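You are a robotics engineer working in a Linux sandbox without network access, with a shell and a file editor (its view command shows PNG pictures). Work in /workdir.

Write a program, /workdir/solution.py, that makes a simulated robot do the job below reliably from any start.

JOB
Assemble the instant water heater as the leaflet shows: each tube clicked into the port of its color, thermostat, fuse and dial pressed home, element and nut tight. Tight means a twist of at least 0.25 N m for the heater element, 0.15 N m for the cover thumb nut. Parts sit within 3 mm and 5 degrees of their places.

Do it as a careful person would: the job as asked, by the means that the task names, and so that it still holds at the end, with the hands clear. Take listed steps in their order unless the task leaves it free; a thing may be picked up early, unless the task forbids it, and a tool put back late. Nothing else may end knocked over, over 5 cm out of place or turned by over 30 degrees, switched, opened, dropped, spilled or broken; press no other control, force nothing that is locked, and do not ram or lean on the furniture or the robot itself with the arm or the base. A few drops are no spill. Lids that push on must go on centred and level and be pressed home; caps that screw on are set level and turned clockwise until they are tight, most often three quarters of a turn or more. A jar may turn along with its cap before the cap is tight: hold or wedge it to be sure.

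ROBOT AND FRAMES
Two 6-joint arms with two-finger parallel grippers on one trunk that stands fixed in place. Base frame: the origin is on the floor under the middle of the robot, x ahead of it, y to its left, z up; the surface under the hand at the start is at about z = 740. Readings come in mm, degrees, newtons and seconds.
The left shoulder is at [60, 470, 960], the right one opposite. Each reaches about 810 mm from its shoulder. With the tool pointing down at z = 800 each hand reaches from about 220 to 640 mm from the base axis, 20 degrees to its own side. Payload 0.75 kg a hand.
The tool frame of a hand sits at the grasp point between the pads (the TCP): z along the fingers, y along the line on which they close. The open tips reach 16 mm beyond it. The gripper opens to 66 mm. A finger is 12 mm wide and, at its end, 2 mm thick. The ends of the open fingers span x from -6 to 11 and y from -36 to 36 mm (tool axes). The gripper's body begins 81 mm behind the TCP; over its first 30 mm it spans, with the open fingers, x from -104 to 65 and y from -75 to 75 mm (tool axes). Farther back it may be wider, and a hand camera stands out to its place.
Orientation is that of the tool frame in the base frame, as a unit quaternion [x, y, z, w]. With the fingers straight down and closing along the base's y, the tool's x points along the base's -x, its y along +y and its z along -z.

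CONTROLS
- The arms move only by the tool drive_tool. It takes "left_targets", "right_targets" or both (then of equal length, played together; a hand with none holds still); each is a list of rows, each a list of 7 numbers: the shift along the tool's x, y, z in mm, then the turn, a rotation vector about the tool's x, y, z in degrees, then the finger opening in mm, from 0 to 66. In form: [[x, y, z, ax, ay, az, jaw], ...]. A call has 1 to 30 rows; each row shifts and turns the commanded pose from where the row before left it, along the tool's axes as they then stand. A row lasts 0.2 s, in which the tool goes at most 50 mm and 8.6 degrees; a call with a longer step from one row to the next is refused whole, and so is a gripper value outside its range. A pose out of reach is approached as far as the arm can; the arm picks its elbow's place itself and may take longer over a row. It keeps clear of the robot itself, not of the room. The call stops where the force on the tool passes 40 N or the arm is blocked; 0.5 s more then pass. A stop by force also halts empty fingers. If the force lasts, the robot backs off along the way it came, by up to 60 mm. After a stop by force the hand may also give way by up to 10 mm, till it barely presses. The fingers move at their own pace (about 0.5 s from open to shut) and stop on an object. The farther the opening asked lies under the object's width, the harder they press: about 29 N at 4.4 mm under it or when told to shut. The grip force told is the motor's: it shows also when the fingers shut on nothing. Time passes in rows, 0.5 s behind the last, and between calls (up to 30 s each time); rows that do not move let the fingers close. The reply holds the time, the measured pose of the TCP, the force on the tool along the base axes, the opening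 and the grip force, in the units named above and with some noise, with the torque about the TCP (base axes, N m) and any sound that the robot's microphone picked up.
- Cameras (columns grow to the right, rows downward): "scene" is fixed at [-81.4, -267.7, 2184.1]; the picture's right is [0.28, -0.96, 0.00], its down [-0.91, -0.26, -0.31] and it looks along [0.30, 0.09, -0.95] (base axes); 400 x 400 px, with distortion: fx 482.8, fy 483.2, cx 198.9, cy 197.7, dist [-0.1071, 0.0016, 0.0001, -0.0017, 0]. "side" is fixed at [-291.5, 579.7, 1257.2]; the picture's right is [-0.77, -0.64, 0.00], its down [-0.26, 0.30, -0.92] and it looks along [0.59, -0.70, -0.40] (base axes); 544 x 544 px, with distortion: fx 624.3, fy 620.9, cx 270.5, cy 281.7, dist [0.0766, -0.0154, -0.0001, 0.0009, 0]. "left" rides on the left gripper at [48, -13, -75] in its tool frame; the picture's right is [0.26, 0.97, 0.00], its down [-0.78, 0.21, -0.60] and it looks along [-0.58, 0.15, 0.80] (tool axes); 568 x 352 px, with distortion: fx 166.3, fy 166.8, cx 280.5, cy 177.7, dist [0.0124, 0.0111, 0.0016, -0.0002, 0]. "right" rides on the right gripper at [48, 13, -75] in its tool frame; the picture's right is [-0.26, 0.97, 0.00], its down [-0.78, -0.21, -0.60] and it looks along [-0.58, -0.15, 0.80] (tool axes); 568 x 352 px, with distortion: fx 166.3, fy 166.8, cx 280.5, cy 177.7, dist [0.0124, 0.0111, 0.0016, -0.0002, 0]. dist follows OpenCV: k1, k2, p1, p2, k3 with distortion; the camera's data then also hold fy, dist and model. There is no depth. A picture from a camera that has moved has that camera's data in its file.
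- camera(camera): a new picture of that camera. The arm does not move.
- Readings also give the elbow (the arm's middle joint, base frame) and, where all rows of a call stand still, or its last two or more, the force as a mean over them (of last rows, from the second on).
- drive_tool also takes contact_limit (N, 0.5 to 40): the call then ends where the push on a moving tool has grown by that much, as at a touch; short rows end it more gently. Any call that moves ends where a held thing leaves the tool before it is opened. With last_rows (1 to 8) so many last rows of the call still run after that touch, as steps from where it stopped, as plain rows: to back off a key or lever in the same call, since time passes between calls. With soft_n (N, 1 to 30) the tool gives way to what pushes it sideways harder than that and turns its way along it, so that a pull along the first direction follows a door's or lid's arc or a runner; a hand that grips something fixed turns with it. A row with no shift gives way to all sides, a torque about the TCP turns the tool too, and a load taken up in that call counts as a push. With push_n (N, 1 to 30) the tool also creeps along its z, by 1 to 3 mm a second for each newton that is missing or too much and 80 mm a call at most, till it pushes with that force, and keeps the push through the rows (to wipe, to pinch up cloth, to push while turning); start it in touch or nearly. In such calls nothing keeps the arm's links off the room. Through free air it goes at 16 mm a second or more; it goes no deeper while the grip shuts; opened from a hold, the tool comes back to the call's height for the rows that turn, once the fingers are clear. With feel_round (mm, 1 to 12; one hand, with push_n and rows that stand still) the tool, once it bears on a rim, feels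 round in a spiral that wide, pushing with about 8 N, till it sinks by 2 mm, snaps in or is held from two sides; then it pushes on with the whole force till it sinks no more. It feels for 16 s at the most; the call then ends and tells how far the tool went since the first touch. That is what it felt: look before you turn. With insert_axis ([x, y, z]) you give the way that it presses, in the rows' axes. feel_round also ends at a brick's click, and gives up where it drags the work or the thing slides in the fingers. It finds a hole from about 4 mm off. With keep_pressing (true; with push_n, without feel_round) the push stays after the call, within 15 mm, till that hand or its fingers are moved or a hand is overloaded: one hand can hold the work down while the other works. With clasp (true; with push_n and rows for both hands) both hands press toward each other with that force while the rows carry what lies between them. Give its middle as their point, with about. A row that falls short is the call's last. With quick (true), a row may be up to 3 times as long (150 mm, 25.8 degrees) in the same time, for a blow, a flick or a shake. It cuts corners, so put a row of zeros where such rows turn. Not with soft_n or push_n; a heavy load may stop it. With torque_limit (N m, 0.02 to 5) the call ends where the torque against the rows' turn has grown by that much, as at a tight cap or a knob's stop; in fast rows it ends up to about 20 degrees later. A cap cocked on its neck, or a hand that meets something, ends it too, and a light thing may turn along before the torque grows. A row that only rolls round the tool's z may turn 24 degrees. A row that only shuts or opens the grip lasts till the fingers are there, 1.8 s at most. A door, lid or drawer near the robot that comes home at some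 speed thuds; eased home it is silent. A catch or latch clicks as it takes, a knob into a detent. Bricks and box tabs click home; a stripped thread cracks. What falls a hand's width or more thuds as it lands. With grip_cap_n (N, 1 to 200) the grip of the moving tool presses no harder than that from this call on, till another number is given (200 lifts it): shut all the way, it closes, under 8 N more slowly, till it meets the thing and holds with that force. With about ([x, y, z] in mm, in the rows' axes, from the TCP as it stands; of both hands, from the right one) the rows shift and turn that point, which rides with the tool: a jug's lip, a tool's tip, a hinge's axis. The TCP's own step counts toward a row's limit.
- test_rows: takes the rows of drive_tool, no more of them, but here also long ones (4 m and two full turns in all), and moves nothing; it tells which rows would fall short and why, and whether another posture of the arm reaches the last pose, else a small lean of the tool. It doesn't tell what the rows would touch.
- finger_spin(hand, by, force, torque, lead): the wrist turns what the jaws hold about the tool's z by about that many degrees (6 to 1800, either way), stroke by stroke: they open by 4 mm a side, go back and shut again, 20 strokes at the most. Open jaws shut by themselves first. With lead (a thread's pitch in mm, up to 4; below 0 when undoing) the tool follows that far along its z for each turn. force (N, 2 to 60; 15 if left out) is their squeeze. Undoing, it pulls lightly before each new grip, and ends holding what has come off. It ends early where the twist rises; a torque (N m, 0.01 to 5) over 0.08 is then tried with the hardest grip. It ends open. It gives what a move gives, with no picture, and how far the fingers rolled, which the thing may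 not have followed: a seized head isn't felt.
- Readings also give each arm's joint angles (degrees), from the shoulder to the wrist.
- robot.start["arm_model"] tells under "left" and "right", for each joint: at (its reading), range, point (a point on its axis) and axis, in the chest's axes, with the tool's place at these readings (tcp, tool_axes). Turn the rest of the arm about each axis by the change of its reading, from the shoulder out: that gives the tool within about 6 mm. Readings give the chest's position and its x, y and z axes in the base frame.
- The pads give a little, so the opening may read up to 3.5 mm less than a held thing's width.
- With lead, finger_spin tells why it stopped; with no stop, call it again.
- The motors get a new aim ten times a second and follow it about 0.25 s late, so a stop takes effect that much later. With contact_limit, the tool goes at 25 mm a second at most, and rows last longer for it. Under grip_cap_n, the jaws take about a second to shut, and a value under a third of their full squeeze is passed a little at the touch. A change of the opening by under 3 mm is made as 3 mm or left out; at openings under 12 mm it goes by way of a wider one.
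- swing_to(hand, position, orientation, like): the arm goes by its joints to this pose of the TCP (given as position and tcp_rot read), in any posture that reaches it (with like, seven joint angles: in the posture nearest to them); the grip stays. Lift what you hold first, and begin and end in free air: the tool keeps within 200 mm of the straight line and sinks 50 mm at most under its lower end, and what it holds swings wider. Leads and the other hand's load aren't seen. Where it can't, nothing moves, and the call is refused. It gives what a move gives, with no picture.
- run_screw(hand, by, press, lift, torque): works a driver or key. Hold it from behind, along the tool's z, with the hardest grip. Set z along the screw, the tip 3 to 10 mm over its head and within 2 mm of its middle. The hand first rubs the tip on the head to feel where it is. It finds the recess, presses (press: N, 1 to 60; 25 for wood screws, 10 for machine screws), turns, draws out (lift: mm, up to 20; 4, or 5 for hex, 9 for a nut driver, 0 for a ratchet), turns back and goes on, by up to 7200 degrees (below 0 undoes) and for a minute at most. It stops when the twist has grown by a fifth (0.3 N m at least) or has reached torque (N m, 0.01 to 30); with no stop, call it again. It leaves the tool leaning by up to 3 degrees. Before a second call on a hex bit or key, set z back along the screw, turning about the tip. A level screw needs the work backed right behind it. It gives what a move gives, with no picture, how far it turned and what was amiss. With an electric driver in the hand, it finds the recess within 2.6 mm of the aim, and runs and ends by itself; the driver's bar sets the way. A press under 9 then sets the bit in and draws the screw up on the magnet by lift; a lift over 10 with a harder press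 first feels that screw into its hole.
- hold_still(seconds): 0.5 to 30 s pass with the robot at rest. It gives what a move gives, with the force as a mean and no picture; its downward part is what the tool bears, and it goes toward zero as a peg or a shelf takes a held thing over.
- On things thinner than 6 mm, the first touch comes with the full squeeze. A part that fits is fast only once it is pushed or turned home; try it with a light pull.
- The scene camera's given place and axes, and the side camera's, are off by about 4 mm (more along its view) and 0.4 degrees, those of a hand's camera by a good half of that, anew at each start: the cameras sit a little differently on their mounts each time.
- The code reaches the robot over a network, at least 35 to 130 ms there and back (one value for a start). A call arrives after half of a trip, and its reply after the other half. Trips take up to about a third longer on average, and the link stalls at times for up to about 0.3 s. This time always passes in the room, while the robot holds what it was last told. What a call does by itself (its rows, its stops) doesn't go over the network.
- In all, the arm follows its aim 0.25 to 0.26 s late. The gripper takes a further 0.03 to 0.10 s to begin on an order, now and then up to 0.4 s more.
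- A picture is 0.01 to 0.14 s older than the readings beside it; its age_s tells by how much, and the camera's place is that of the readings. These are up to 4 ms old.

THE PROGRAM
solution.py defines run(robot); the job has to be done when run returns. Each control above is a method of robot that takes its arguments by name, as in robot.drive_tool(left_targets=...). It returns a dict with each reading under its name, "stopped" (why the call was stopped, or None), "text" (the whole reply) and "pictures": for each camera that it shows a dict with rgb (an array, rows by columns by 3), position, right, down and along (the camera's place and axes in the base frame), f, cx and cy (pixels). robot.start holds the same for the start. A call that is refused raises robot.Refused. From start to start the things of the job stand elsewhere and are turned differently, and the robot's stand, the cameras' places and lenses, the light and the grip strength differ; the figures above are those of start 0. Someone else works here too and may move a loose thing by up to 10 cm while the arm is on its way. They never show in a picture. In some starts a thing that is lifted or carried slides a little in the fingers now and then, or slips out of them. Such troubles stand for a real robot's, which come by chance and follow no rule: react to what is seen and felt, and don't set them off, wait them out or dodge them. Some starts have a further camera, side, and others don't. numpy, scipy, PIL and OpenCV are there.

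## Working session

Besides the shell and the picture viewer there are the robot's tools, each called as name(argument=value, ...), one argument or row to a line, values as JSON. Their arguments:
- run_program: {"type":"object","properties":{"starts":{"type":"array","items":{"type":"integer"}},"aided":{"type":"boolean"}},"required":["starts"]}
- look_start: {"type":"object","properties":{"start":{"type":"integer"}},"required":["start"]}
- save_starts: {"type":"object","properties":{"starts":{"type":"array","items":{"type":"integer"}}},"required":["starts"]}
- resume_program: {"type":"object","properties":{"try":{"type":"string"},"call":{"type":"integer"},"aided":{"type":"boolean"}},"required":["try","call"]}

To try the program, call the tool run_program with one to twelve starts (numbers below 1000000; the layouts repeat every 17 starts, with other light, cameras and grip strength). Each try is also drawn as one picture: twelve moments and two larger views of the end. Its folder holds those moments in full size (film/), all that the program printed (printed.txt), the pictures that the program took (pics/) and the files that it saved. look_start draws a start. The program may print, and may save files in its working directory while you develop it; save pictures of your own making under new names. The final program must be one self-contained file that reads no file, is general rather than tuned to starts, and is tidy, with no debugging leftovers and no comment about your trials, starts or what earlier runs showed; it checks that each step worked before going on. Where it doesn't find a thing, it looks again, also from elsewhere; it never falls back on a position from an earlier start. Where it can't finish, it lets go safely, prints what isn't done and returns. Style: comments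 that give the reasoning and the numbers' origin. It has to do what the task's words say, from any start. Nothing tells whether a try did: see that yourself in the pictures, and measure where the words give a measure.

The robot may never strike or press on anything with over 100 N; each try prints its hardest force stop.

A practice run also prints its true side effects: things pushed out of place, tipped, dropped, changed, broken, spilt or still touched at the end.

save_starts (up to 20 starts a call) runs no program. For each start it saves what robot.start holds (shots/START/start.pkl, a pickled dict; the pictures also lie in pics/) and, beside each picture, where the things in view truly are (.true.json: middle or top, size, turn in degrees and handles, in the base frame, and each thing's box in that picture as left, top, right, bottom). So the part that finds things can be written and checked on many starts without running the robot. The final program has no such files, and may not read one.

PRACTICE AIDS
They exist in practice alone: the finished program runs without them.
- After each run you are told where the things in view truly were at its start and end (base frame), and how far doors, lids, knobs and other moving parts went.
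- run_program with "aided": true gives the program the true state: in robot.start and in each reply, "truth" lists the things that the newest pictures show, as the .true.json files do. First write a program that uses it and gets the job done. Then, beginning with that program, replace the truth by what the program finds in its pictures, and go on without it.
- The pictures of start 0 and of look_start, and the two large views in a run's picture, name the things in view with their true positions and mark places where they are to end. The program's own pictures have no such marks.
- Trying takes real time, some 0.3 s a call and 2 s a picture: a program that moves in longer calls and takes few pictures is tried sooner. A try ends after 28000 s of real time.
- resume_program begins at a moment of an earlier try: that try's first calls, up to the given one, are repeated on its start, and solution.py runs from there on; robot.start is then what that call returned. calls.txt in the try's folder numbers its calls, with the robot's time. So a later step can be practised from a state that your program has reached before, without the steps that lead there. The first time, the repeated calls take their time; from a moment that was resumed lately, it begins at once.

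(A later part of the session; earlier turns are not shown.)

```bash
cd /workdir; cat src/h_steps.py src/i_job.py
```

```text
# ---------------------------------------------------------------- fitting parts

# Where a part is offered to its seat, try by try (mm): the seats catch it from about 1.5 mm off.
OFFERS = [(0, 0), (0, 0), (1.6, 0), (-1.6, 0), (0, 1.6), (0, -1.6), (0, 0)]
IN_FINGERS = (8, 13, 18, 22, 26)       # N; under more a part slides up between the pads
FROM_ABOVE = (10, 18, 24, 29, 34)      # N; the robot stops by itself where it reads 40
CHECKS = [(0, 10, 0, 0, 90), (60, 10, 0, 0, 90), (-60, 10, 0, 0, 90)]       # views of a seat, given as in SURVEY
SPIN_ROOM = 10                         # the fingers open this much for the way back of a stroke


class Fitter(Finder):
    """Puts parts into their seats and makes them fast."""

    def seat(self, part, height=0):
        return self.case @ shifted(part.seat, z=height)

    def height(self, part):
        return part.place[2, 3] - self.seat(part)[2, 3]

    def above_home(self, arm):
        return self.foot(arm)[2] - self.seat(self.part)[2, 3]

    def hover(self, arm, yaw, target):
        """Carry the held part to high over `target`."""
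        self.travel(arm, arm.raised(arm.joints_for(self.held_goal(target, yaw)), HOVER), stay_high=True)

    def approach(self, arm, yaw, target, see_base):
        """Bring the held part's foot to 3 mm over `target()`, looking again and again on the way
        down at the part and, with `see_base`, at what it goes onto."""
        def goal_seen(close):
            picture = arm.look()
            # Close over a collet, a tube's foot does not show against it.
            if not (close and self.part.kind is TUBE):
                self.see_held(arm, picture)
            if see_base:
                see_base(picture)
            return self.held_goal(target(), yaw)

        if np.linalg.norm(self.foot(arm) - target()[:3, 3]) > 25 or self.part.kind is TUBE:
            self.hover(arm, yaw, target())
            above = arm.raised(arm.joints_for(goal_seen(close=False)), HOVER)
            if np.abs(above - arm.joints).max() > 0.3:
                arm.follow(np.linspace(arm.joints, above, 4), 25)
        for gap, within in ((6, 2), (3, 0.6)):
            goal = goal_seen(close=True)
            self.line_up(arm, goal, self.hold[:3, 3], within)
            self.lower(arm, goal, self.hold[:3, 3], gap, 2)

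    def set_down(self, yaw, target, see_base=None, anyhow=False):
        """Stand the held part on `target()`; unless `anyhow`, keep it if it lands on something else."""
        part, arm = self.part, self.carrying.arm
        self.approach(arm, yaw, lambda: shifted(target(), z=part.kind.draw - 2), see_base)
        if part.kind.draw > 12:
            arm.slide(8 - part.kind.draw, 4)
        level = target()[2, 3]
        if self.touch_down(arm, lambda: self.foot(arm)[2] - level) > 10 and not anyhow:
            raise Trouble(f"the {part.name} met something on its way down")
        self.let_go(arm)
        part.place = upright((*part.place[:2, 3], level), heading(part.place[:3, 0]))

    def slide_in(self, arm, yaw):
        """Lower the held part from just over its seat; tell whether it got as far as it slides freely."""
        part, circled = self.part, 0
        for _ in range(16):
            before = self.above_home(arm)
            wanted = max(part.rest - 2.5, part.entry - 3.5 if before > part.entry - 2 else before - 10)
            if before < part.entry - 2 and wanted > part.rest + 10:
                # Over a long way the shoulder's arc would stray from the seat's axis.
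                arm.follow(arm.line(arm.joints, self.held_goal(self.seat(part, wanted), yaw)), 4)
                stuck = self.above_home(arm) > before - 3
            else:
                arm.dip(np.clip(before - wanted, 2, 7))
                stuck = self.above_home(arm) > before - 0.6 * np.clip(before - wanted, 2, 7) or wanted < part.rest
            if stuck:
                # Borne down by about 4 N, the part drops as the circle takes it over the opening.
                before = self.above_home(arm)
                arm.circle(self.hold[:3, 3], 2.8)
                circled = 0 if self.above_home(arm) < before - 1.5 else circled + 1
            if stuck and self.above_home(arm) < part.rest + 2:
                return True
            if circled == (1 if before > part.entry - 2 else 2):
                break
        return False

    def insert(self, arm, yaw):
        """Put the held part into its seat, and press it if it clicks; tell whether it is in."""
        part, mute = self.part, 0
        for offer in OFFERS:
            # The cover hides the case from the hand that holds it.
            self.approach(arm, yaw, lambda: shifted(self.seat(part, part.entry), *offer), None if part.kind is COVER else self.see_case)
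            if self.slide_in(arm, yaw):
                clicks, mute = self.ears.clicks, mute + 1
                if part.kind.clicks:
                    # A short part has drawn the hand to its seat; a tube would just lean.
                    tool = self.held_goal(self.seat(part), yaw) if part.kind is TUBE else arm.tool
                    self.press(arm, part, tool, self.hold[:3, 3], lambda: self.above_home(arm), IN_FINGERS)
                    # Without a click it may be on the seat's rim or beside it, so it is let go only as a last resort.
                    if part.fast or self.ears.clicks > clicks or (part.regrips >= 2 and mute == 3):
                        return True
                # On the rim of its shallow seat the gasket stands hardly higher than in it.
                elif part.kind is not GASKET or self.in_seat(arm.look(), part) is not None:
                    return True
            arm.relax()
            clear = self.seat(part, max(part.entry + 10, self.above_home(arm) + 6))
            arm.follow(arm.line(arm.joints, self.held_goal(clear, yaw)), 8)
            if mute == 3 and part.kind.clicks:
                break           # the pressing may have skewed it in the fingers
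        return False

    def clicks_due(self):
        return sum(part.fast and part.kind.clicks for part in self.parts)

    def press(self, arm, part, tool, point, left, forces):
        """Press straight down along the line through the pose `tool`, harder and harder, till the
        part clicks; `left()` is the way still to go."""
        # The dial can lever the thermostat loose, and then presses that back in before it clicks itself.
        wanted = 1 + (self.clicks_due() if part.kind is DIAL else min(self.clicks_due(), self.ears.clicks))
        aside = np.zeros(2)
        for force in forces:
            depth = (tool - arm.tool)[2, 3] + np.clip(left(), 0, 3)
            try:
                arm.ease(arm.pushing(arm.joints_for(shifted(tool, *aside, -depth)), force, point))
            except Stopped:
                break
            if self.ears.clicks >= wanted or left() < -5 or arm.reply[arm.side + "_force"][2] > 32:
                break
            # Under load a stretched arm creeps inward, so the next aim makes up for that.
            aside = np.clip(aside + 0.7 * (carry(tool, PINCH) - carry(arm.tool, PINCH))[:2], -4, 4)
        if self.ears.clicks >= wanted:
            part.fitted = part.caught = part.fast = True

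    def press_from_above(self, part):
        """Press a part that stands in its seat with the fingertips, which cannot slide as a grip does."""
        kind, (height, opening) = part.kind, part.kind.face
        obstacles, choices = self.obstacles(part), []
        for arm, lean, turn in itertools.product((self.right, self.left), range(0, 40, 4), kind.widths):
            # A leaning fingertip presses with its front corner.
            axes, point = tool_axes(turn, lean), np.array([TIP_FRONT - 1 if lean else 3.8, 0, TIP_Z])
            tool = pose(axes, [0, 0, height] - axes @ point)
            choices.append((lean / 2 + self.cost(arm, self.seat(part) @ tool, opening, 12, obstacles, 0), arm, tool, point))
        cost, arm, tool, point = min(choices, key=lambda choice: choice[0])
        if cost == np.inf:
            raise Trouble(f"the top of the {part.name} is out of reach")
        above = arm.raised(arm.joints_for(self.seat(part) @ tool), kind.top - height + part.rest + HOVER)
        arm.jaw = opening + 20
        if np.abs(above - arm.joints).max() < 12 and not arm.parked:
            arm.follow(np.linspace(arm.joints, above, 4), 10)
        else:
            self.travel(arm, above)
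        self.see_seated(arm, part)
        arm.grip(opening)
        goal = self.seat(part, self.height(part)) @ tool
        self.line_up(arm, goal, point, 1)
        self.lower(arm, goal, point, 3, 2)
        self.line_up(arm, goal, point, 1)
        arm.dip(6)
        self.press(arm, part, arm.tool, point, lambda: carry(arm.tool, point)[2] - self.seat(part, height)[2, 3], FROM_ABOVE)
        arm.relax()
        arm.slide(kind.top - height + 12)
        arm.take_over()
        arm.grip(OPEN - 20)
        if not part.fast:
            self.see_seated(arm, part)

    def in_seat(self, picture, part):
        """The part's pose if the picture shows it in its seat, home or still resting on it."""
        self.see_case(picture)
        kind, seat = part.kind, self.seat(part)
        guess = seat if kind.keyed else upright(seat[:3, 3], heading(part.place[:3, 0]))
        starts = [(0, 0, z, 0, 0, turn) for z in {0, part.rest} for turn in ((0, -15, 15) if kind is ELEMENT else (0,))]
        # A gasket that misses lies beside its seat; the other parts can only stand too high.
        sigma = (2, 2, 0.3, 0.3, 0.3, 8) if kind is GASKET else (0.3, 0.3, 5, 0.3, 0.3, 8)
        screens = self.in_the_way(picture, part) + placed(CASE.solids, self.case)
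        match = measure_widely(kind.shape, guess, sigma, [picture], starts, screens=screens)
        offset = (inverse(seat) @ match.place)[:3, 3]
        # The boss under the gasket has the same outline, so only the colour shows that it is there.
        there = kind is not GASKET or colour_score(kind.shape, None, picture, match.place) > 0.25
        if there and match.support > 0.5 and np.hypot(*offset[:2]) < 2 and -3 < offset[2] < part.rest + 3:
            return match.place

    def see_seated(self, arm, part):
        """Make sure that a part is in its seat: from where the hand is, if that is near, else from over that seat."""
        for view in (None, *CHECKS) if apart(arm.tool, self.seat(part)) < 120 else CHECKS:
            picture = self.view_case(arm, self.case @ upright((*part.seat[:2, 3], 0)), *view) if view else arm.look()
            place = self.in_seat(picture, part) if picture else None
            if place is not None:
                part.place, part.fitted = place, True
                return
        part.fitted = part.caught
        raise Trouble(f"the {part.name} is not seen in its seat")

    # ---- threads

    def plan_strokes(self, arm, part):
        """The tool's pose on the seat, and the rolls from and to which it turns without touching anything."""
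        kind, seat, obstacles = part.kind, self.seat(part), self.obstacles(part)
        points = hand_points(kind.widths[0] + SPIN_ROOM)
        points, choices = points[points[:, 2] < TIP_Z - 4], []
        for lean, swing in itertools.product(range(0, 30, 2), (0, -25, 25)):
            tool = holding(kind, heading(seat[:3, 3] - arm.shoulder) - heading(seat[:3, 0]) + swing, lean)
            if not arm.reaches(seat @ tool, bend=26):
                continue
            # Rolled about a leaning axis, the pads tilt on the part; they bear up to 5 degrees.
            widest = 145 if lean <= 5 else int(np.degrees(np.arcsin(5 / lean)))
            free = np.array([roll for roll in range(-widest, widest + 1, 3)
                             if clearance(carry(seat @ rolled(tool, roll), points), obstacles).min() > 3.5])
            for run in np.split(free, np.flatnonzero(np.diff(free) > 3) + 1):
                if len(run) > 5:
                    spare = max(0, np.ptp(run) - 200) / 2
                    choices.append((np.ptp(run) - 2 * spare - 3 * lean - abs(swing) / 5, tool, run[0] + spare, run[-1] - spare))
            if choices and max(choice[0] for choice in choices) > 60:
                break
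        if not choices:
            raise Trouble(f"there is no room to turn the {part.name}")
        return max(choices, key=lambda choice: choice[0])[1:]

    def stroke(self, arm, angle, twist, torques):
        """Turn the gripped part clockwise in steps, adding the torque read at each to `torques`.

        Returns the angle turned and the twist reached, which is the torque beyond that of free
        turning. The stroke ends once the part stands still, since slipping pads wander off it.
        """
        steps, twists = int(np.ceil(angle / 20)), []
        for step in range(1, steps + 1):
            arm.roll(angle / steps)
            torques.append(-arm.tool[:3, 2] @ arm.reply[arm.side + "_wrist_torque"])
            twists.append(torques[-1] - np.median(torques))
            # A reading is good to 0.05 N m, so one has to be well over the mark or two just over it.
            reached = max(twists[-1] - 0.08, min(twists[-2:]) - 0.01 if step > 1 else 0)
            if reached >= twist or (step > 2 and min(twists[-3:]) > twist / 2):
                break
        if twist <= reached < twist + 0.1:
            arm.roll(5)         # a little more, since friction in the wrist reads as twist, too
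        return angle * step / steps, reached

    def screw(self, part):
        """Turn a part that rests on its thread, stroke by stroke, till it is tight."""
        arm, kind, width = self.right, part.kind, part.kind.widths[0]
        tool, first, last = self.plan_strokes(arm, part)

        def goal():
            # One height serves from the first turn to the last: the part sinks by 5 mm only.
            return upright((*part.place[:2, 3], self.seat(part)[2, 3]), heading(self.case[:3, 0])) @ rolled(tool, first)

        # The wrist's friction reads 0.1 to 0.2 N m; the readings of free turning soon replace this guess.
        torques, turned, twist, hard_strokes, missed = [0.15] * 3, 0, 0, 0, 0
        arm.jaw = width + SPIN_ROOM
        # 5 mm of a 1 mm thread are 1800 degrees.
        while not part.fast and turned < 3200 and hard_strokes < 4 and missed < 4:
            # Hundreds of rows let the commanded pose drift, so every third stroke begins with a fresh look.
            self.straddle(arm, part, goal, feel=False)
            for left in (2, 1, 0):
                angle = 0
                if self.shut(arm, width):
                    if turned < 300:
                        arm.dip(3)          # till the thread has taken, the part needs bearing down
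                    angle, twist = self.stroke(arm, last - first, kind.twist, torques)
                    self.report(arm, part, turned + angle, torques[-10:])
                    arm.roll(-1)
                turned, hard_strokes, missed = turned + angle, hard_strokes + (twist > kind.twist / 2), 0 if angle else missed + 1
                part.caught, part.fast = part.caught or turned > 360, twist >= kind.twist
                arm.grip(width + SPIN_ROOM)
                if part.fast or not angle or not left:
                    break
                arm.roll(1 - angle)
                self.line_up(arm, goal(), PINCH, 1.5)
                self.lower(arm, goal(), PINCH, 0, 1.8)
            arm.slide(kind.top - kind.grip + 12)
            arm.take_over()
            self.see_seated(arm, part)
        if not part.fast:
            raise Trouble(f"the {part.name} took a twist of {twist:.2f} N m only")


# ---------------------------------------------------------------- the job

# The arms share little room over the table, but both reach the stand's top with an upright tool.
# The cover waits there, and the plain end of its top serves as a table for handing small parts over.
COVER_REST = upright((120, 40, STAND_TOP), -90)
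PLAIN_END = upright((48, -14, 35))
TRIES = 10


class Job(Fitter):
    """The leaflet's steps."""

    def __init__(self, robot):
        super().__init__(robot)
        self.done = []

    def best_plan(self, part, target, entry, source=None):
        return min((self.plan(arm, part, target, entry, source) for arm in (self.right, self.left)), key=lambda plan: plan.cost)

    def take(self, part, target, entry):
        """Pick the part up, unless it is held already, in the way that suits `target`."""
        if self.part is None:
            self.locate(part)
            plan = self.best_plan(part, target, entry)
            if plan.cost == np.inf:
                part.lose()
                raise Trouble(f"the {part.name} is out of reach")
            self.pick(part, plan)

    def rest_cover(self, cover):
        if self.part is cover or apart(self.locate(cover), COVER_REST) > 30:
            self.take(cover, COVER_REST, 10)
            self.set_down(self.carrying.yaw, lambda: COVER_REST)

    def hand_over(self, part):
        cover = self.named("cover")
        self.take(part, self.locate(cover) @ PLAIN_END, 10)
        self.set_down(self.carrying.yaw, lambda: cover.place @ PLAIN_END, lambda picture: self.see_standing(picture, cover, 8))

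    def fetch(self, part):
        """Take the part up, by way of the stand if no hand gets it to its seat with ease."""
        cover, stroke = self.named("cover"), part.entry + HOVER
        if self.part is None and part.kind.ledge is not None and not cover.fitted:
            self.locate(cover)
            self.locate(part)
            stop = COVER_REST if part is cover else COVER_REST @ PLAIN_END
            direct, onward = (self.best_plan(part, self.seat(part), stroke, source) for source in (part.place, stop))
            if direct.cost > max(8, onward.cost + 6) and self.best_plan(part, stop, 10).arm is not onward.arm:
                self.persist(cover, self.rest_cover)
                if part is not cover:
                    self.persist(part, self.hand_over)
        self.take(part, self.seat(part), stroke)

    def put_in(self, part):
        # Someone may move a loose part even from its seat, before this one is fetched or meanwhile.
        if part.onto and self.part is None:
            self.see_seated(self.right, part.onto)
        self.fetch(part)
        arm, yaw = self.carrying.arm, self.carrying.yaw
        if part.onto:
            self.hover(arm, yaw, self.seat(part))
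            self.see_seated(arm, part.onto)
        if not self.insert(arm, yaw):
            # The next try begins with a fresh grip.
            self.put_back()
            part.regrips += 1
            raise Trouble(f"the {part.name} does not go into its seat")
        self.let_go(arm)
        if not part.fast:
            self.see_seated(arm, part)

    def install(self, part):
        """One step of the leaflet, from wherever an earlier attempt left off."""
        kind = part.kind
        if part.onto and not part.onto.fitted:
            self.put_back()
            self.persist(part.onto, self.install)
        if not part.fitted:
            self.put_in(part)
        elif not (part.fast and kind.clicks):
            self.see_seated(self.right, part)
        if kind.twist and not part.fast:
            self.screw(part)
        if kind.face and not part.fast:
            self.press_from_above(part)
        if kind.face and not part.fast and (kind.clicks or self.height(part) > 1.5):
            self.press_from_above(part)
        # A click is proof enough; else the picture, which is good to a millimetre, has to show the part down.
        if kind.clicks and part.fast:
            part.place = self.seat(part)
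        if self.height(part) > 2.5:
            part.fitted, part.fast = part.caught, False
            raise Trouble(f"the {part.name} stands {self.height(part):.1f} mm high")
        self.note_done(part, self.height(part), part.fast and kind.clicks)

    def draw_back(self):
        """Get the hands clear after a trouble. What is still held stays held, unless it is fast."""
        for arm in (self.right, self.left):
            if arm.parked:
                continue
            if self.holds(arm) and self.part.fast:
                self.part = None
            if arm.jaw == 0 and not self.holds(arm):
                arm.grip(max(arm.opening + 11, 20))
            arm.take_over()
            if self.holds(arm) and arm.opening < EMPTY:
                self.part.place = arm.tool @ self.hold
                self.part.lose()
                self.part = None
            arm.slide(np.clip(self.part.entry + 10 - self.above_home(arm), 25, 90) if self.holds(arm) else 30)

    def persist(self, part, step):
        """Do a step, beginning anew as often as need be."""
        for attempt in range(TRIES):
            try:
                if attempt:
                    self.draw_back()
                if self.case_lost:
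                    self.find_case()
                if attempt and attempt % 2 == 0:
                    self.put_back()
                if attempt == TRIES // 2 and part:
                    # Perhaps one part has been taken for another.
                    self.find([other for other in self.parts if not other.fitted and other.kind is not COVER and other is not self.part])
                return step(part)
            except Trouble as trouble:
                print(f"Trouble: {trouble}.")
                self.note_trouble()
        raise GivenUp

    def mend(self):
        """Press home again what was heard coming loose. Under the cover only the dial can do that."""
        covered, missing = self.named("cover").fitted, self.clicks_due() - self.ears.clicks
        if missing > 0 and covered and not self.named("dial").fitted:
            return
        for part in self.parts:
            if missing > 0 and part.fast and part.kind.clicks and not (covered and part.kind in (THERMOSTAT, FUSE)):
                part.caught = part.fast = False
                self.persist(part, self.install)
                missing -= part.fast
                part.caught = part.fast = True
        self.ears.clicks = self.clicks_due()

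    def get_ready(self, _):
        for arm in (self.right, self.left):
            arm.take_over()
        self.find_case()
        self.survey(self.right)
        self.survey(self.left)
        self.find(self.parts)

    def assemble(self):
        def farthest_first(parts):
            return sorted(parts, key=lambda part: -np.linalg.norm(self.seat(part)[:3, 3] - self.right.shoulder))

        self.persist(None, self.get_ready)
        # Within a step of the leaflet the far ports come first, so the hand needn't reach past a tube.
        self.parts = [part for _, alike in itertools.groupby(self.parts, lambda part: part.kind) for part in farthest_first(alike)]
        for part in self.parts:
            self.persist(part, self.install)
            self.mend()
            self.done.append(part)

    def put_back(self, anyhow=False):
        if self.part:
            origin = self.part.place
            self.set_down(yaw_of(origin @ inverse(self.hold)), lambda: origin, anyhow=anyhow)

    def leave(self):
        """Put back what is still held, and take both hands away."""
        for step in (self.draw_back, lambda: self.put_back(anyhow=True), lambda: self.park(self.right), lambda: self.park(self.left)):
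            try:
                step()
            except Trouble as trouble:
                print(f"Trouble: {trouble}.")


def run(robot):
    job = Job(robot)
    try:
        job.assemble()
    except GivenUp:
        print("Not done:", ", ".join(part.name for part in job.parts if part not in job.done))
    job.leave()
```

```bash
cd /workdir; cat src/f_hands.py
```

```text
# ---------------------------------------------------------------- handling parts

# How far a part may be from where it is thought to be (x, y, z, then the turns about them), for a large
# and for a small one: as a rule, and after a mishap. A tenth of a pixel in a small part's outline is a
# millimetre in its distance or some degrees in its tilt, so those are left to the touch and to its flat foot.
STANDING = {True: [(8, 8, 3, 0, 0, 8), (8, 8, 5, 4, 4, 8)], False: [(8, 8, 0, 0, 0, 8), (8, 8, 5, 0, 0, 8)]}
# A held part slides along the pads and swivels between them.
IN_HAND = {True: [(1.5, 0.5, 1.5, 1, 2.5, 1.5), (4, 0.7, 4, 1.5, 7, 6)], False: [(1.5, 0.5, 0.3, 0.3, 0.5, 1.5), (4, 0.7, 1, 0.3, 2, 6)]}
CLEARLY = 0.14                             # the gain in support for which a mishap is believed
FINGER_ROOM = 18                           # the fingers open this much wider than a part to take it
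EMPTY = 2                                  # shut fingers that read less hold nothing
HOVER = 16                                 # a long move ends within about 8 mm of its goal's height


# The tool leans by `lean` throughout; it grips at `turn` from the part's own x and ends at `yaw`.
Plan = collections.namedtuple("Plan", "cost arm lean turn yaw")


def holding(kind, turn, lean):
    """The tool's pose, in a part's frame, when it grips that part. A leaning fingertip's lower
    corner dips, so the grip is that much higher."""
    axes = tool_axes(turn, lean)
    height = kind.grip + (TIP_FRONT - PINCH[0]) * abs(np.sin(np.radians(lean))) * 0.7
    return pose(axes, [0, 0, height] - axes @ (PINCH + [0, kind.aside, 0]))


def rolled(tool, angle):
    """The tool's pose after a turn about the line through PINCH."""
    return tool @ upright(PINCH, angle) @ upright(-PINCH)


def yaw_of(tool):
    """The yaw that tool_axes would be given for this pose."""
    return heading(tool[:3, 1]) - 90


class Handler:
    """Takes parts up and sets them down; knows where the case and the parts stand."""

    def __init__(self, robot):
        self.robot, self.ears = robot, Ears()
        self.left, self.right = Arm(robot, "left", self.ears), Arm(robot, "right", self.ears)
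        self.parts, self.case, self.case_lost = all_parts(), None, False
        # The held part, its pose in the tool's frame (now, and when it was gripped), and the plan by which it is carried.
        self.part = self.hold = self.gripped = self.carrying = None

    def named(self, name):
        return next(part for part in self.parts if part.name == name)

    def holds(self, arm):
        return self.part is not None and self.carrying.arm is arm

    def solids(self, but=None):
        return [planes for part in self.parts if part is not but and part.place is not None and part is not self.part
                for planes in placed(part.kind.shape.solids, part.place)]

    def obstacles(self, but=None):
        stand = box(600, 1400, 0, STAND_TOP, STAND_FRONT - 300)
        return [stand, *placed(CASE_BULK, self.case), *self.solids(but)]

    # ---- planning

    def cost(self, arm, tool, opening, stroke, obstacles, depth):
        """How awkward the tool's pose is, with a stroke straight up from it and with the fingers
        reaching `depth` down the sides of a part."""
        if not (arm.reaches(tool) and arm.reaches(shifted(tool, z=stroke))):
            return np.inf
        joints, points = arm.joints_for(tool), hand_points(opening)
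        wanted = np.minimum(12, 0.3 * (TIP_Z - points[:, 2]))
        room = clearance(carry(tool, points), obstacles)
        if room.min() < -6:
            return np.inf
        crowding = np.max(wanted - room)
        # On the shoulder's slanting arc the fingers should come down beside the part, not onto it.
        arc = arm.jacobian(joints, PINCH)[:, 1]
        sweep = abs(arc @ tool[:3, 1] / arc[2]) * min(depth, 24)
        # An elbow near straight makes the arm's height uncertain.
        return (3 * max(0, crowding) + max(0, sweep - 4) + abs(joints[5]) / 45 + abs(joints[3]) / 8
                + max(0, 22 - joints[4]) + max(0, 30 - arm.bend(tool)) / 5)

    def plan(self, arm, part, target, entry, source=None):
        """The least awkward way for this arm to take the part from its place to `target`."""
        kind, obstacles = part.kind, self.obstacles(part)
        source = part.place if source is None else source
        best = Plan(np.inf, arm, 0, 0, 0)
        for lean in range(0, 40, 3):
            if lean / 2 >= best.cost:
                break

            def cost(place, turn, width, stroke):
                return self.cost(arm, place @ holding(kind, turn, lean), width + FINGER_ROOM, stroke, obstacles, kind.top - kind.grip)

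            put = functools.cache(lambda turn, width: (cost(target, turn, width, entry), turn))
            for turn, width in kind.widths.items():
                here = lean / 2 + cost(source, turn, width, kind.draw)
                if here < best.cost:
                    there, end_turn = min(put(other % 360, width) for other in range(turn, turn + 360, kind.period if kind.keyed else 15))
                    if here + there < best.cost:
                        best = Plan(here + there, arm, lean, turn, heading(target[:3, 0]) + end_turn)
        return best

    # ---- getting there

    def move(self, arm, joints, stay_high):
        """Go high enough for the hand and what it holds to pass over everything."""
        points = hand_points(OPEN)
        if self.holds(arm):
            points = np.r_[points, carry(self.hold, np.r_[self.part.kind.shape.corners, [[0, 0, 0]]])]
        tops = [part.place[2, 3] + part.kind.top for part in self.parts if part.place is not None and part is not self.part]
        level = max([PLATE + 58, *tops]) + 20
        arm.travel(arm.over(joints, points, level) if stay_high else joints, points, level)

    def park(self, arm):
        if not arm.parked:
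            side = np.sign(arm.shoulder[1])
            self.move(arm, arm.joints_for(pose(tool_axes(-15 * side), arm.shoulder + [290, -80 * side, 40])), True)
            arm.parked = True

    def travel(self, arm, joints, stay_high=False):
        """One arm works at a time, while the other waits before its shoulder."""
        self.park(self.left if arm is self.right else self.right)
        arm.parked = False
        self.move(arm, joints, stay_high)

    def off_line(self, arm, goal, point):
        """If the shoulder alone took a point of the tool to its height at `goal`: the joints
        there, and how far off it would be in x, y and yaw."""
        joints, wanted = arm.joints, carry(goal, point)
        for _ in range(2):
            rate = arm.jacobian(joints, point)[2, 1]
            joints = joints + SHOULDER * (wanted - carry(arm.true_pose(joints), point))[2] / rate
        tool = arm.true_pose(joints)
        return joints, np.r_[(wanted - carry(tool, point))[:2], wrapped(yaw_of(goal) - yaw_of(tool))]

    def line_up(self, arm, goal, point, within):
        """Bring the point onto the shoulder's arc through its goal. The wrist does the last
        3.5 mm, which tilts the tool by a degree at most."""
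        joints, miss = self.off_line(arm, goal, point)
        tilt = np.linalg.norm(to_twist(inverse(goal) @ arm.true_pose(joints))[3:])
        if np.hypot(*miss[:2]) > 3.5 or tilt > 3:
            arm.follow(np.linspace(arm.joints, arm.joints_for(goal) + arm.joints - joints, 4), 8)
        for _ in range(3):
            joints, miss = self.off_line(arm, goal, point)
            if np.hypot(*miss[:2]) < within and abs(miss[2]) < 0.8:
                break
            turning = [wrapped(yaw_of(arm.true_pose(joints + step)) - yaw_of(arm.true_pose(joints))) for step in np.eye(6)[3:]]
            step = np.linalg.solve(np.vstack([arm.jacobian(joints, point)[:2, 3:], turning]), miss)
            arm.nudge(np.clip(0.85 * step, -3, 3))

    def lower(self, arm, goal, point, gap, within):
        """Let the shoulder bring the point to `gap` above its goal, give or take `within`."""
        owed = 0
        for _ in range(6):
            before = carry(arm.tool, point)[2]
            depth = before - carry(goal, point)[2] - gap
            if abs(depth) < within or owed > 8:
                return
            step = depth - 2 if depth > 6 or depth < 0 else depth
            arm.dip(step)
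            owed = max(0, owed + step - before + carry(arm.tool, point)[2])

    def touch_down(self, arm, height):
        """Go down till something stops the hand; `height()` tells how far off that should be."""
        arm.dip(max(height() - 2, 3))
        heights = [height()]
        for _ in range(8):
            arm.dip(3.5)
            heights.append(height())
            # Friction alone can hold the shoulder through one step, but not through two.
            if len(heights) > 2 and heights[-3] - heights[-1] < 2:
                return heights[-2]
        raise Trouble("nothing was felt under the hand")

    # ---- looking

    def in_the_way(self, picture, but=None):
        """The solids of all parts but one, with the held part where it is in this picture."""
        held = placed(self.part.kind.shape.solids, picture.tool @ self.hold) if self.part not in (None, but) else []
        return held + self.solids(but)

    def see_standing(self, picture, part, reach):
        """Measure a part that stands in view, within about `reach` of where it was seen."""
        screens = self.in_the_way(picture, part) + ([] if part.fitted else part.kind.holder(part.place))
        usual, mishap = (measure_widely(part.kind.shape, part.place, sigma, [picture], grid(reach, 4), 1.5 * reach, screens=screens)
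                         for sigma in STANDING[part.kind.large])
        # In the hand's shadow a dark part shows its outline only.
        if max(usual.support, mishap.support) < (0.3 if part.found_again else 0.52):
            part.lose()
            raise Trouble(f"the {part.name} is not where it was seen")
        part.place = (mishap if mishap.support > usual.support + CLEARLY else usual).place

    def see_held(self, arm, picture):
        """Measure how the part lies in the fingers: first as it was gripped, then as if it had slid."""
        if arm.opening < EMPTY:
            raise Trouble(f"the {self.part.name} has left the fingers")
        kind, guess, pivot = self.part.kind, picture.tool @ self.gripped, inverse(self.gripped) @ pose(origin=PINCH)
        usual, mishap = IN_HAND[kind.large]
        match = measure(kind.shape, guess, usual, [picture], spans=(3, 2, 1.5), pivot=pivot)
        if match.support < 0.8:
            starts = [share * step for step in np.diag(mishap)[[0, 2, 4, 5]] for share in (0.5, -0.5, 1, -1)]
            starts += [(0, 0, 0, 0, swivel, 0) for swivel in (14, -14, 22, -22) if kind is TUBE]
            other = measure_widely(kind.shape, guess, mishap, [picture], starts, 8, pivot, spans=(5, 3, 2, 1.5))
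            # Close behind a small part, the rim of its seat looks much like its foot.
            if other.support > max(match.support + CLEARLY, 0.5 if kind.large else 0.72):
                match, self.gripped = other, inverse(picture.tool) @ other.place
        if match.support > 0.5:
            self.hold = inverse(picture.tool) @ match.place
        # A small part is always measured from the same start, lest the errors of many pictures add up.
        if kind.large:
            self.gripped = self.hold
        return match.support > 0.5

    def see_case(self, picture):
        """Measure the case anew: near the hand the picture is truer than the arm's model."""
        screens = self.in_the_way(picture)
        match = measure(CASE, self.case, (1.5, 1.5, 1, 0.3, 0.3, 0.5), [picture], screens=screens)
        if match.count < 40:
            return              # too little of it is in view to tell
        if match.support < 0.6:
            # The case stands loose, and tightening a thread can turn it by some degrees.
            starts = [(*start[:5], turn) for start in grid(7, 7) for turn in (0, -4, 4)]
            match = measure_widely(CASE, self.case, (6, 6, 2, 0.5, 0.5, 4), [picture], starts, spans=(7, 4, 3, 2, 1.5), screens=screens)
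        self.case_lost = match.support < 0.5
        if self.case_lost:
            raise Trouble("the case is not where it was seen")
        self.move_case(match.place)

    def move_case(self, place):
        for part in self.parts:
            if part.fitted:
                part.place = place @ inverse(self.case) @ part.place
        self.case = place

    # ---- taking and leaving

    def straddle(self, arm, part, goal, feel):
        """Bring the open fingers down on both sides of a part, to the tool pose `goal()`."""
        kind = part.kind

        def over_ledge():
            tips = [(x, side * arm.opening / 2, TIP_Z) for x in (TIP_BACK, TIP_FRONT) for side in (1, -1)]
            return carry(arm.tool, tips)[:, 2].min() - part.place[2, 3] - kind.ledge

        # The fingers come down beside the part only once it has been seen from just above.
        self.travel(arm, arm.raised(arm.joints_for(goal()), kind.top - kind.grip + 22))
        self.see_standing(arm.look(), part, 8)
        self.line_up(arm, goal(), PINCH, 2)
        if feel and kind.ledge is not None:
            # A picture cannot tell a small thing's height to the millimetre; a touch beside it can.
            rise = self.touch_down(arm, over_ledge)
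            part.place = shifted(part.place, z=rise if abs(rise) < 8 else 0)
        self.lower(arm, goal(), PINCH, 4, 2.5)
        self.see_standing(arm.look(), part, 4)
        self.line_up(arm, goal(), PINCH, 1.2)
        self.lower(arm, goal(), PINCH, 0, 1)

    def shut(self, arm, width):
        """Shut the fingers; tell whether they hold something of that width. The pads give up to 3.5 mm."""
        arm.grip(0)
        return width - 4 < arm.opening < width + 1.5

    def pick(self, part, plan):
        arm, kind, first_yaw = plan.arm, part.kind, heading(part.place[:3, 0])

        def goal():
            place = part.place if kind.keyed else upright(part.place[:3, 3], first_yaw)
            return place @ holding(kind, plan.turn, plan.lean)

        arm.jaw = min(OPEN, kind.widths[plan.turn] + FINGER_ROOM)
        self.straddle(arm, part, goal, feel=True)
        if not self.shut(arm, kind.widths[plan.turn]):
            part.lose()
            raise Trouble(f"the fingers shut to {arm.opening:.0f} mm on the {part.name}")
        self.part, self.hold, self.carrying = part, inverse(arm.tool) @ part.place, plan
        self.hold[1, 3] += kind.aside - carry(self.hold, (0, 0, kind.grip))[1]
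        self.gripped = self.hold
        arm.slide(kind.draw + 4)

    def held_goal(self, target, yaw):
        """The tool's pose that stands the held part upright on `target`, with the tool at that
        yaw or, if the part's own turn matters, at the nearest one that suits it."""
        tool = inverse(self.hold)
        turn = yaw - yaw_of(tool)
        if self.part.kind.keyed:
            turn += wrapped(heading(target[:3, 0]) - turn, self.part.kind.period)
        goal = upright(target[:3, 3], turn) @ tool
        if self.carrying.arm.bend(goal) < 8:
            raise Trouble(f"the {self.part.name} lies too far askew in the fingers")
        return goal

    def foot(self, arm):
        return (arm.tool @ self.hold)[:3, 3]

    def let_go(self, arm):
        part = self.part
        arm.relax()
        part.place = arm.tool @ self.hold
        self.part = None
        arm.grip(arm.opening + 11)
        arm.slide(part.kind.top - part.kind.grip + 8)
        arm.take_over()
```

```bash
cd /workdir; cat src/d_arm.py
```

```text
# ---------------------------------------------------------------- the arms

# The fingers as a hand's camera shows them (tool axes; y from the pad outward): the tip's
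# two corners and the edges that run back from them, then the hulls of tip and root.
TIP_Z, TIP_FRONT, TIP_BACK = 16.0, 8.9, -1.3
FINGER_EDGES = [((TIP_FRONT, 0, TIP_Z), (TIP_BACK, 0, 15.8)),
                ((TIP_BACK, 0, 15.8), (-11.6, 2.8, -14.7)),
                ((TIP_FRONT, 0.6, TIP_Z), (12.3, 7.4, 0.3))]
FINGER_HULLS = [[(TIP_FRONT, 0, TIP_Z), (TIP_FRONT, 0.7, TIP_Z), (TIP_BACK, 0, TIP_Z), (TIP_BACK, 0.7, TIP_Z),
                 (19, 5, -39), (21, 25, -40), (-27, 7, -59), (-27, 32, -59)],
                [(19, 5, -39), (27, 7, -47), (32, 7, -55), (19, 29, -39), (27, 29, -47), (32, 29, -55),
                 (-27, 7, -59), (-27, 36, -59), (20, 7, -72), (20, 36, -72)]]
OPEN = 66

PINCH = np.array([3.0, 0, TIP_Z])      # where a part's axis crosses the fingertips: well within their width

# Newton metres a degree of each joint's spring, from the force readings while pressing.
STIFFNESS = np.array([1.15, 4.2, 4.0, 0.8, 0.7, 0.39])
SHOULDER, ELBOW, WRIST, ROLL = np.eye(6)[[1, 2, 4, 5]]
UPRIGHT = -8.0                         # the shoulder's angle with the elbow just ahead of it


def finger_points(points, opening, side):
    return (np.array(points, float) + [0, opening / 2, 0]) * [1, side, 1]


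@functools.cache
def hand_points(opening):
    """Points on the fingers (7 mm apart at most), the camera and the gripper's body (10 mm)."""
    tip, root = np.array(FINGER_HULLS[0]), np.array(FINGER_HULLS[1])
    back = [(1 - up) * ((1 - across) * tip[1] + across * tip[3]) + up * ((1 - across) * tip[5] + across * tip[7])
            for up in np.linspace(0, 1, 13) for across in np.linspace(0, 1, 2 + int(6 * up))]
    fingers = [finger_points(np.vstack([tip, root, back]), opening, side) for side in (1, -1)]
    body = [(x, y, -81) for x in np.linspace(-104, 65, 18) for y in np.linspace(-75, 75, 16)]
    rim = [(x, y, -111) for x, y, _ in body if x in (-104, 65) or abs(y) == 75]
    camera = [(x, y, -66) for x in (36, 46, 56, 65) for y in np.linspace(-30, 30, 7)]
    return np.vstack([*fingers, body, rim, camera])


class Ears:
    """Counts the clicks of parts going home, less the pops of parts coming loose again."""

    def __init__(self):
        self.clicks = 0

    def listen(self, reply):
        sounds = re.findall(r"\b(?:snap|pop)\b", reply["text"])
        self.clicks += sounds.count("snap") - sounds.count("pop")


class Arm:
    """One arm. Goals are true poses of the tool: `offsets` and `base` turn readings into them.

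    The joints run from the shoulder out: waist, shoulder, elbow, forearm roll, wrist, tool roll.
    """

    def __init__(self, robot, side, ears):
        self.robot, self.side, self.ears = robot, side, ears
        model = robot.start["arm_model"][side]
        points = np.array(model["point"])
        self.shoulder = points[1] + robot.start["chest position"]
        upper = points[3] - points[1]
        self.lengths = [np.linalg.norm(v) for v in (upper, points[5] - points[3], model["tcp"] - points[5])]
        # The upper arm is cranked: it leans this much when the shoulder reads zero.
        outward = (points[5] - points[1])[:2] / np.linalg.norm((points[5] - points[1])[:2])
        self.crank = np.degrees(np.arctan2(upper[:2] @ outward, upper[2])) - model["at"][1]
        self.limits = np.delete(model["range"], 2, 0)
        self.offsets, self.base = np.zeros(6), np.zeros(3)
        self.jaw, self.parked, self.fingers_seen = OPEN, False, False
        self.note(robot.start)
        self.aim = self.joints.copy()
        tool = pose(np.transpose(model["tool_axes"]), np.add(model["tcp"], robot.start["chest position"]))
        self.mount = self.read_mount = from_twist(to_twist(inverse(tool) @ Picture(robot.start["pictures"][side]).camera))

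    # ---- kinematics

    def forward(self, joints):
        waist = about_z(joints[0])
        forearm = waist @ about_y(joints[1] + joints[2])
        axes = forearm @ about_z(joints[3]) @ about_y(joints[4]) @ about_z(joints[5])
        links = np.array([(waist @ about_y(joints[1] + self.crank))[:, 2], forearm[:, 2], axes[:, 2]])
        return pose(axes, self.shoulder + self.lengths @ links)

    def backward(self, tool):
        """The joints (elbow up, wrist bent down) for a pose; the arm straightens toward one too far."""
        upper, fore, hand = self.lengths
        wrist = tool[:3, 3] - hand * tool[:3, 2] - self.shoulder
        reach = min(np.linalg.norm(wrist), upper + fore)
        bend = np.arccos(np.clip((reach ** 2 - upper ** 2 - fore ** 2) / (2 * upper * fore), -1, 1))
        rise = np.arctan2(np.hypot(*wrist[:2]), wrist[2]) - np.arctan2(fore * np.sin(bend), upper + fore * np.cos(bend))
        rest = (about_z(heading(wrist)) @ about_y(np.degrees(rise + bend))).T @ tool[:3, :3]
        return np.array([heading(wrist), np.degrees(rise) - self.crank, np.degrees(bend) + self.crank,
                         heading(rest[:, 2]), np.degrees(np.arccos(np.clip(rest[2, 2], -1, 1))),
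                         heading(rest[2] * [-1, 1, 0])])

    def true_pose(self, joints):
        return shifted(self.forward(joints + self.offsets), *self.base)

    def joints_for(self, tool):
        return self.backward(shifted(tool, *-self.base)) - self.offsets

    def bend(self, tool):
        """How far the elbow is short of straight at this pose."""
        return self.joints_for(tool)[2] - self.crank

    def reaches(self, tool, bend=16):
        """Whether the pose leaves the joints room, and the elbow ahead of the shoulder and `bend` short of straight."""
        joints = self.joints_for(tool)
        room = np.minimum(joints - self.limits[:, 0], self.limits[:, 1] - joints)
        return room.min() > 5 and joints[1] > UPRIGHT and joints[2] - self.crank > bend and joints[4] > 10

    def jacobian(self, joints, point=(0, 0, 0)):
        """How a point of the tool moves (mm) for a degree of each joint."""
        here = carry(self.true_pose(joints), point)
        return np.array([carry(self.true_pose(joints + step), point) - here for step in 0.01 * np.eye(6)]).T / 0.01

    @property
    def tool(self):
        return self.true_pose(self.joints)

    # ---- moving

    def note(self, reply):
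        self.reply = reply
        axes = Rotation.from_quat(reply[self.side + "_tcp_rot"]).as_matrix()
        self.joints = self.backward(pose(axes, reply[self.side + "_position"]))
        self.opening = reply[self.side + "_grip_width"]
        self.ears.listen(reply)

    def call(self, control, **arguments):
        try:
            self.note(control(**arguments))
        except self.robot.Refused as refusal:
            raise Stopped(f"a move was refused ({refusal})") from refusal

    def slack(self, joints):
        """How far an aim leads its joint at rest, and half the band in which friction holds the
        joint still. Both are from moves to and fro; they grow with the weight a joint bears."""
        upper, fore = np.sin(np.radians([joints[1] + self.crank, joints[1] + joints[2]]))
        hand = self.forward(joints * [0, 1, 1, 1, 1, 1])[0, 2]
        shoulder, elbow = 0.8 * upper + 0.66 * fore + 0.2 * hand, 0.78 * fore + 0.35 * hand
        return np.array([0, -shoulder, -elbow, 0, 0.1, 0]), np.array([0.33, 0.6 * max(shoulder, 0.5), 0.42, 0.16, 0.16, 0.25])

    def send(self, aims):
        """Play one row to each of these joint aims."""
        poses = [self.forward(joints) for joints in [self.aim, *aims]]
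        rows = [[*to_twist(inverse(a) @ b).tolist(), float(self.jaw)] for a, b in zip(poses, poses[1:])]
        for first in range(0, len(rows), 30):
            self.call(self.robot.drive_tool, **{self.side + "_targets": rows[first:first + 30]})
            if self.reply["stopped"] or "out of reach" in self.reply["text"]:
                self.aim = self.joints.copy()
                raise Stopped(self.reply["stopped"] or "a pose was out of reach")
        self.aim = np.array(aims[-1])

    def take_over(self):
        """Rows count from the commanded pose, so set that to one that is known."""
        tool = shifted(self.forward(self.joints), z=5)
        self.call(self.robot.swing_to, hand=self.side, position=tool[:3, 3].tolist(),
                  orientation=Rotation.from_matrix(tool[:3, :3]).as_quat().tolist(), like=self.reply[self.side + "_joint angles"])
        self.aim = self.backward(tool)

    def follow(self, path, pace):
        """Run along closely spaced joint angles at up to `pace` mm a row, easing in and out.

        On the way each aim leads its joint by the friction band, so that all joints start
        together; at the end it goes back to the band's middle.
        """
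        path = np.array(path)
        steps = np.array([to_twist(inverse(self.forward(a)) @ self.forward(b)) for a, b in zip(path, path[1:])])
        # A row may turn 8.6 degrees; the eased profile peaks at 1.5 times its mean.
        rows = np.r_[0, np.cumsum(np.maximum(np.linalg.norm(steps[:, :3], axis=1) / pace,
                                             np.linalg.norm(steps[:, 3:], axis=1) / 6.5) + 1e-6)]
        shares = np.linspace(0, 1, int(1.5 * rows[-1]) + 4)
        shares = shares ** 2 * (3 - 2 * shares)
        timed = np.array([np.interp(rows[-1] * shares, rows, column) for column in path.T]).T
        going = np.clip(np.diff(timed, axis=0) / np.diff(shares)[:, None] / 0.4, -1, 1)
        aims = [joints + lead + way * band for joints, way in zip(timed[1:], going) for lead, band in [self.slack(joints)]]
        self.send(aims + [aims[-1], path[-1] + self.slack(path[-1])[0]])

    def line(self, start, goal):
        """Joint angles that take the TCP straight from the joints `start` to the pose `goal`."""
        begin = self.true_pose(start)
        turn = Rotation.from_matrix(begin[:3, :3].T @ goal[:3, :3]).as_rotvec()
        return [self.joints_for(pose(begin[:3, :3] @ cv2.Rodrigues(share * turn)[0], begin[:3, 3] + share * (goal - begin)[:3, 3]))
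                for share in np.linspace(0, 1, 12)]

    def slide(self, z, pace=8):
        """Straight up or down."""
        self.follow(self.line(self.joints, shifted(self.tool, z=z)), pace)

    def raised(self, joints, height):
        """The joints with the shoulder alone turned so that the tool stands that much higher."""
        return joints + SHOULDER * height / self.jacobian(joints)[2, 1]

    def over(self, joints, points, level):
        """The joints raised, if need be, till the tool's points clear `level`.

        The shoulder does it until the upper arm is upright and then the elbow, for an elbow
        that goes behind the shoulder can meet what hangs on the wall.
        """
        for _ in range(5):
            missing = max(0, level - carry(self.true_pose(joints), points)[:, 2].min())
            way = SHOULDER if joints[1] > UPRIGHT else ELBOW - WRIST
            joints = joints + way * min(missing, 100) / (self.jacobian(joints)[2] @ way)
            joints[1] = max(joints[1], UPRIGHT)
        return joints

    def travel(self, goal, points, level):
        """Up till the tool's points clear `level`, across, and down to the joints `goal`."""
        start, end = self.over(self.joints, points, level), self.over(goal, points, level)
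        across = [self.over(joints, points, level) for joints in np.linspace(start, end, 16)]
        for leg in (np.linspace(self.joints, start, 4), across, np.linspace(end, goal, 4)):
            if np.abs(leg[0] - leg[-1]).max() > 0.3:
                self.follow(leg, 35)

    def nudge(self, step):
        """Turn the wrist's light joints by `step`, in swings that die away and so shake their friction out."""
        swing = np.array([0, 0, 0, 0.3, -0.3, 0.4])
        self.send([self.aim + np.r_[0, 0, 0, step] + swing * size for size in (1.5, -1.5, 1, -1, 0)])

    def dip(self, depth):
        """Go down (or up) by the shoulder alone, while friction keeps the other joints where they are.

        From rest this takes up only most of the friction and so falls short; going on, it is exact.
        """
        lead, band = self.slack(self.joints)
        taken = np.sign(depth) * (self.aim - self.joints - lead)[1]
        start = self.aim + SHOULDER * np.sign(depth) * max(0, 0.6 * band[1] - taken)
        way = self.raised(self.joints, -depth) - self.joints
        shares = np.linspace(0, 1, int(abs(depth) / 3) + 3)[1:]
        self.send([start + way * share * (2 - share) for share in shares])

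    def circle(self, point, radius, turns=2):
        """Let the wrist's aim lead a point of the tool round a level circle while it bears on something.

        The shaking lets the elbow give way to the load, about 4 N, so its aim makes up for that.
        """
        middle = self.aim + ELBOW * self.torques(self.joints, 4, point) / STIFFNESS
        shares = np.linspace(0, 1, 7 * turns + 3)[1:]
        spots = radius * np.minimum(1, 6 * np.minimum(shares, 1 - shares)) * np.exp(2j * np.pi * (turns + 0.3) * shares)
        self.send([middle + self.bent(point, [spot.real, spot.imag]) for spot in spots] + [self.aim])

    def torques(self, joints, force, point):
        """The joints' torques that press a point of the tool straight down with `force`."""
        return -force * np.degrees(self.jacobian(joints, point)[2]) / 1000

    def bent(self, point, shift):
        """The step of the wrist's two joints that moves a point of the tool by a level shift."""
        return np.r_[0, 0, 0, np.linalg.solve(self.jacobian(self.joints, point)[:2, 3:5], shift), 0]

    def pushing(self, joints, force, point):
        """The aim with which the springs press a point of the tool straight down with `force`."""
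        lead, band = self.slack(joints)
        wound = self.torques(joints, force, point) / STIFFNESS
        return joints + lead + wound + np.clip(wound, -band, band)

    def ease(self, aim, rows=6):
        self.send(np.linspace(self.aim, aim, rows + 1)[1:])

    def roll(self, angle):
        """Turn the tool about the line through PINCH. Only the wrist takes part."""
        angles = np.linspace(0, angle, int(abs(angle) / 6.5) + 3)[1:]
        strays = [carry(self.true_pose(self.joints + ROLL * turn), PINCH) - carry(self.tool, PINCH) for turn in angles]
        self.send([self.aim + ROLL * turn + self.bent(PINCH, -stray[:2]) for turn, stray in zip(angles, strays)])

    def relax(self):
        """Take all load off the springs."""
        self.ease(self.joints + self.slack(self.joints)[0], 4)

    def grip(self, opening):
        self.jaw = min(opening, OPEN)
        self.send([self.aim] * 2)

    # ---- looking

    def look(self):
        picture = Picture(self.robot.camera(camera=self.side)["pictures"][self.side])
        # The camera's pose is given with more digits than the tool's.
        self.joints = picture.joints = self.backward(picture.camera @ inverse(self.read_mount))
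        picture.opening = self.opening
        return self.corrected(picture)

    def corrected(self, picture):
        picture.tool = self.true_pose(picture.joints)
        picture.camera = picture.tool @ self.mount
        hulls = [solid(finger_points(hull, picture.opening, side)) for hull in FINGER_HULLS for side in (1, -1)]
        picture.screens = placed(hulls, picture.tool)
        return picture

    def find_fingers(self, picture):
        """Set the camera's place on the hand by where the open fingertips show."""
        tips = Shape()
        tips.edges = np.vstack([segment(*finger_points(edge, picture.opening, side), spacing=1)
                                for edge in FINGER_EDGES for side in (1, -1)])
        picture.screens = []
        starts = [(x, y, 0, 0, 0, 0) for x in (-4, 0, 4) for y in (-3, 0, 3)]
        match = measure_widely(tips, picture.tool, (4, 4, 4, 0, 0, 0), [picture], starts, spans=(6, 4, 3, 2, 1.5))
        if match.support > 0.7:
            self.mount, self.fingers_seen = inverse(match.place) @ picture.camera, True
        self.corrected(picture)

    def calibrate(self, sightings, landmark, known):
        """Fit joint offsets and the camera's seat so that all (picture, pose seen) of one
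        upright thing agree. Returns that thing's pose, which stays as it is if `known`."""
        seen = [(picture.joints, inverse(picture.camera) @ place) for picture, place in sightings]
        mount = self.mount

        def adopt(values):
            self.offsets, self.base, self.mount = values[:6], values[6:9], mount @ from_twist(values[9:15])
            return landmark @ upright(values[15:18], values[18])

        # What is likely beforehand: the wrist is off by degrees, the strong joints by less;
        # the fingertips fix the camera's place to 0.3 mm and the task gives its turn.
        likely = np.r_[0.7, 0.7, 0.7, 3, 3, 4, 3, 3, 1, [0.3] * 3, [0.3] * 3, [0.01] * 4 if known else [30, 30, 0.01, 30]]

        def errors(values):
            thing = adopt(values)
            twists = [to_twist(inverse(thing) @ self.true_pose(joints) @ self.mount @ place) for joints, place in seen]
            return np.r_[np.ravel(np.array(twists) / ([0.6] * 3 + [0.2] * 3)), values / likely]

        result = least_squares(errors, np.r_[self.offsets, self.base, np.zeros(10)], loss="soft_l1", f_scale=2)
        return adopt(result.x)
```

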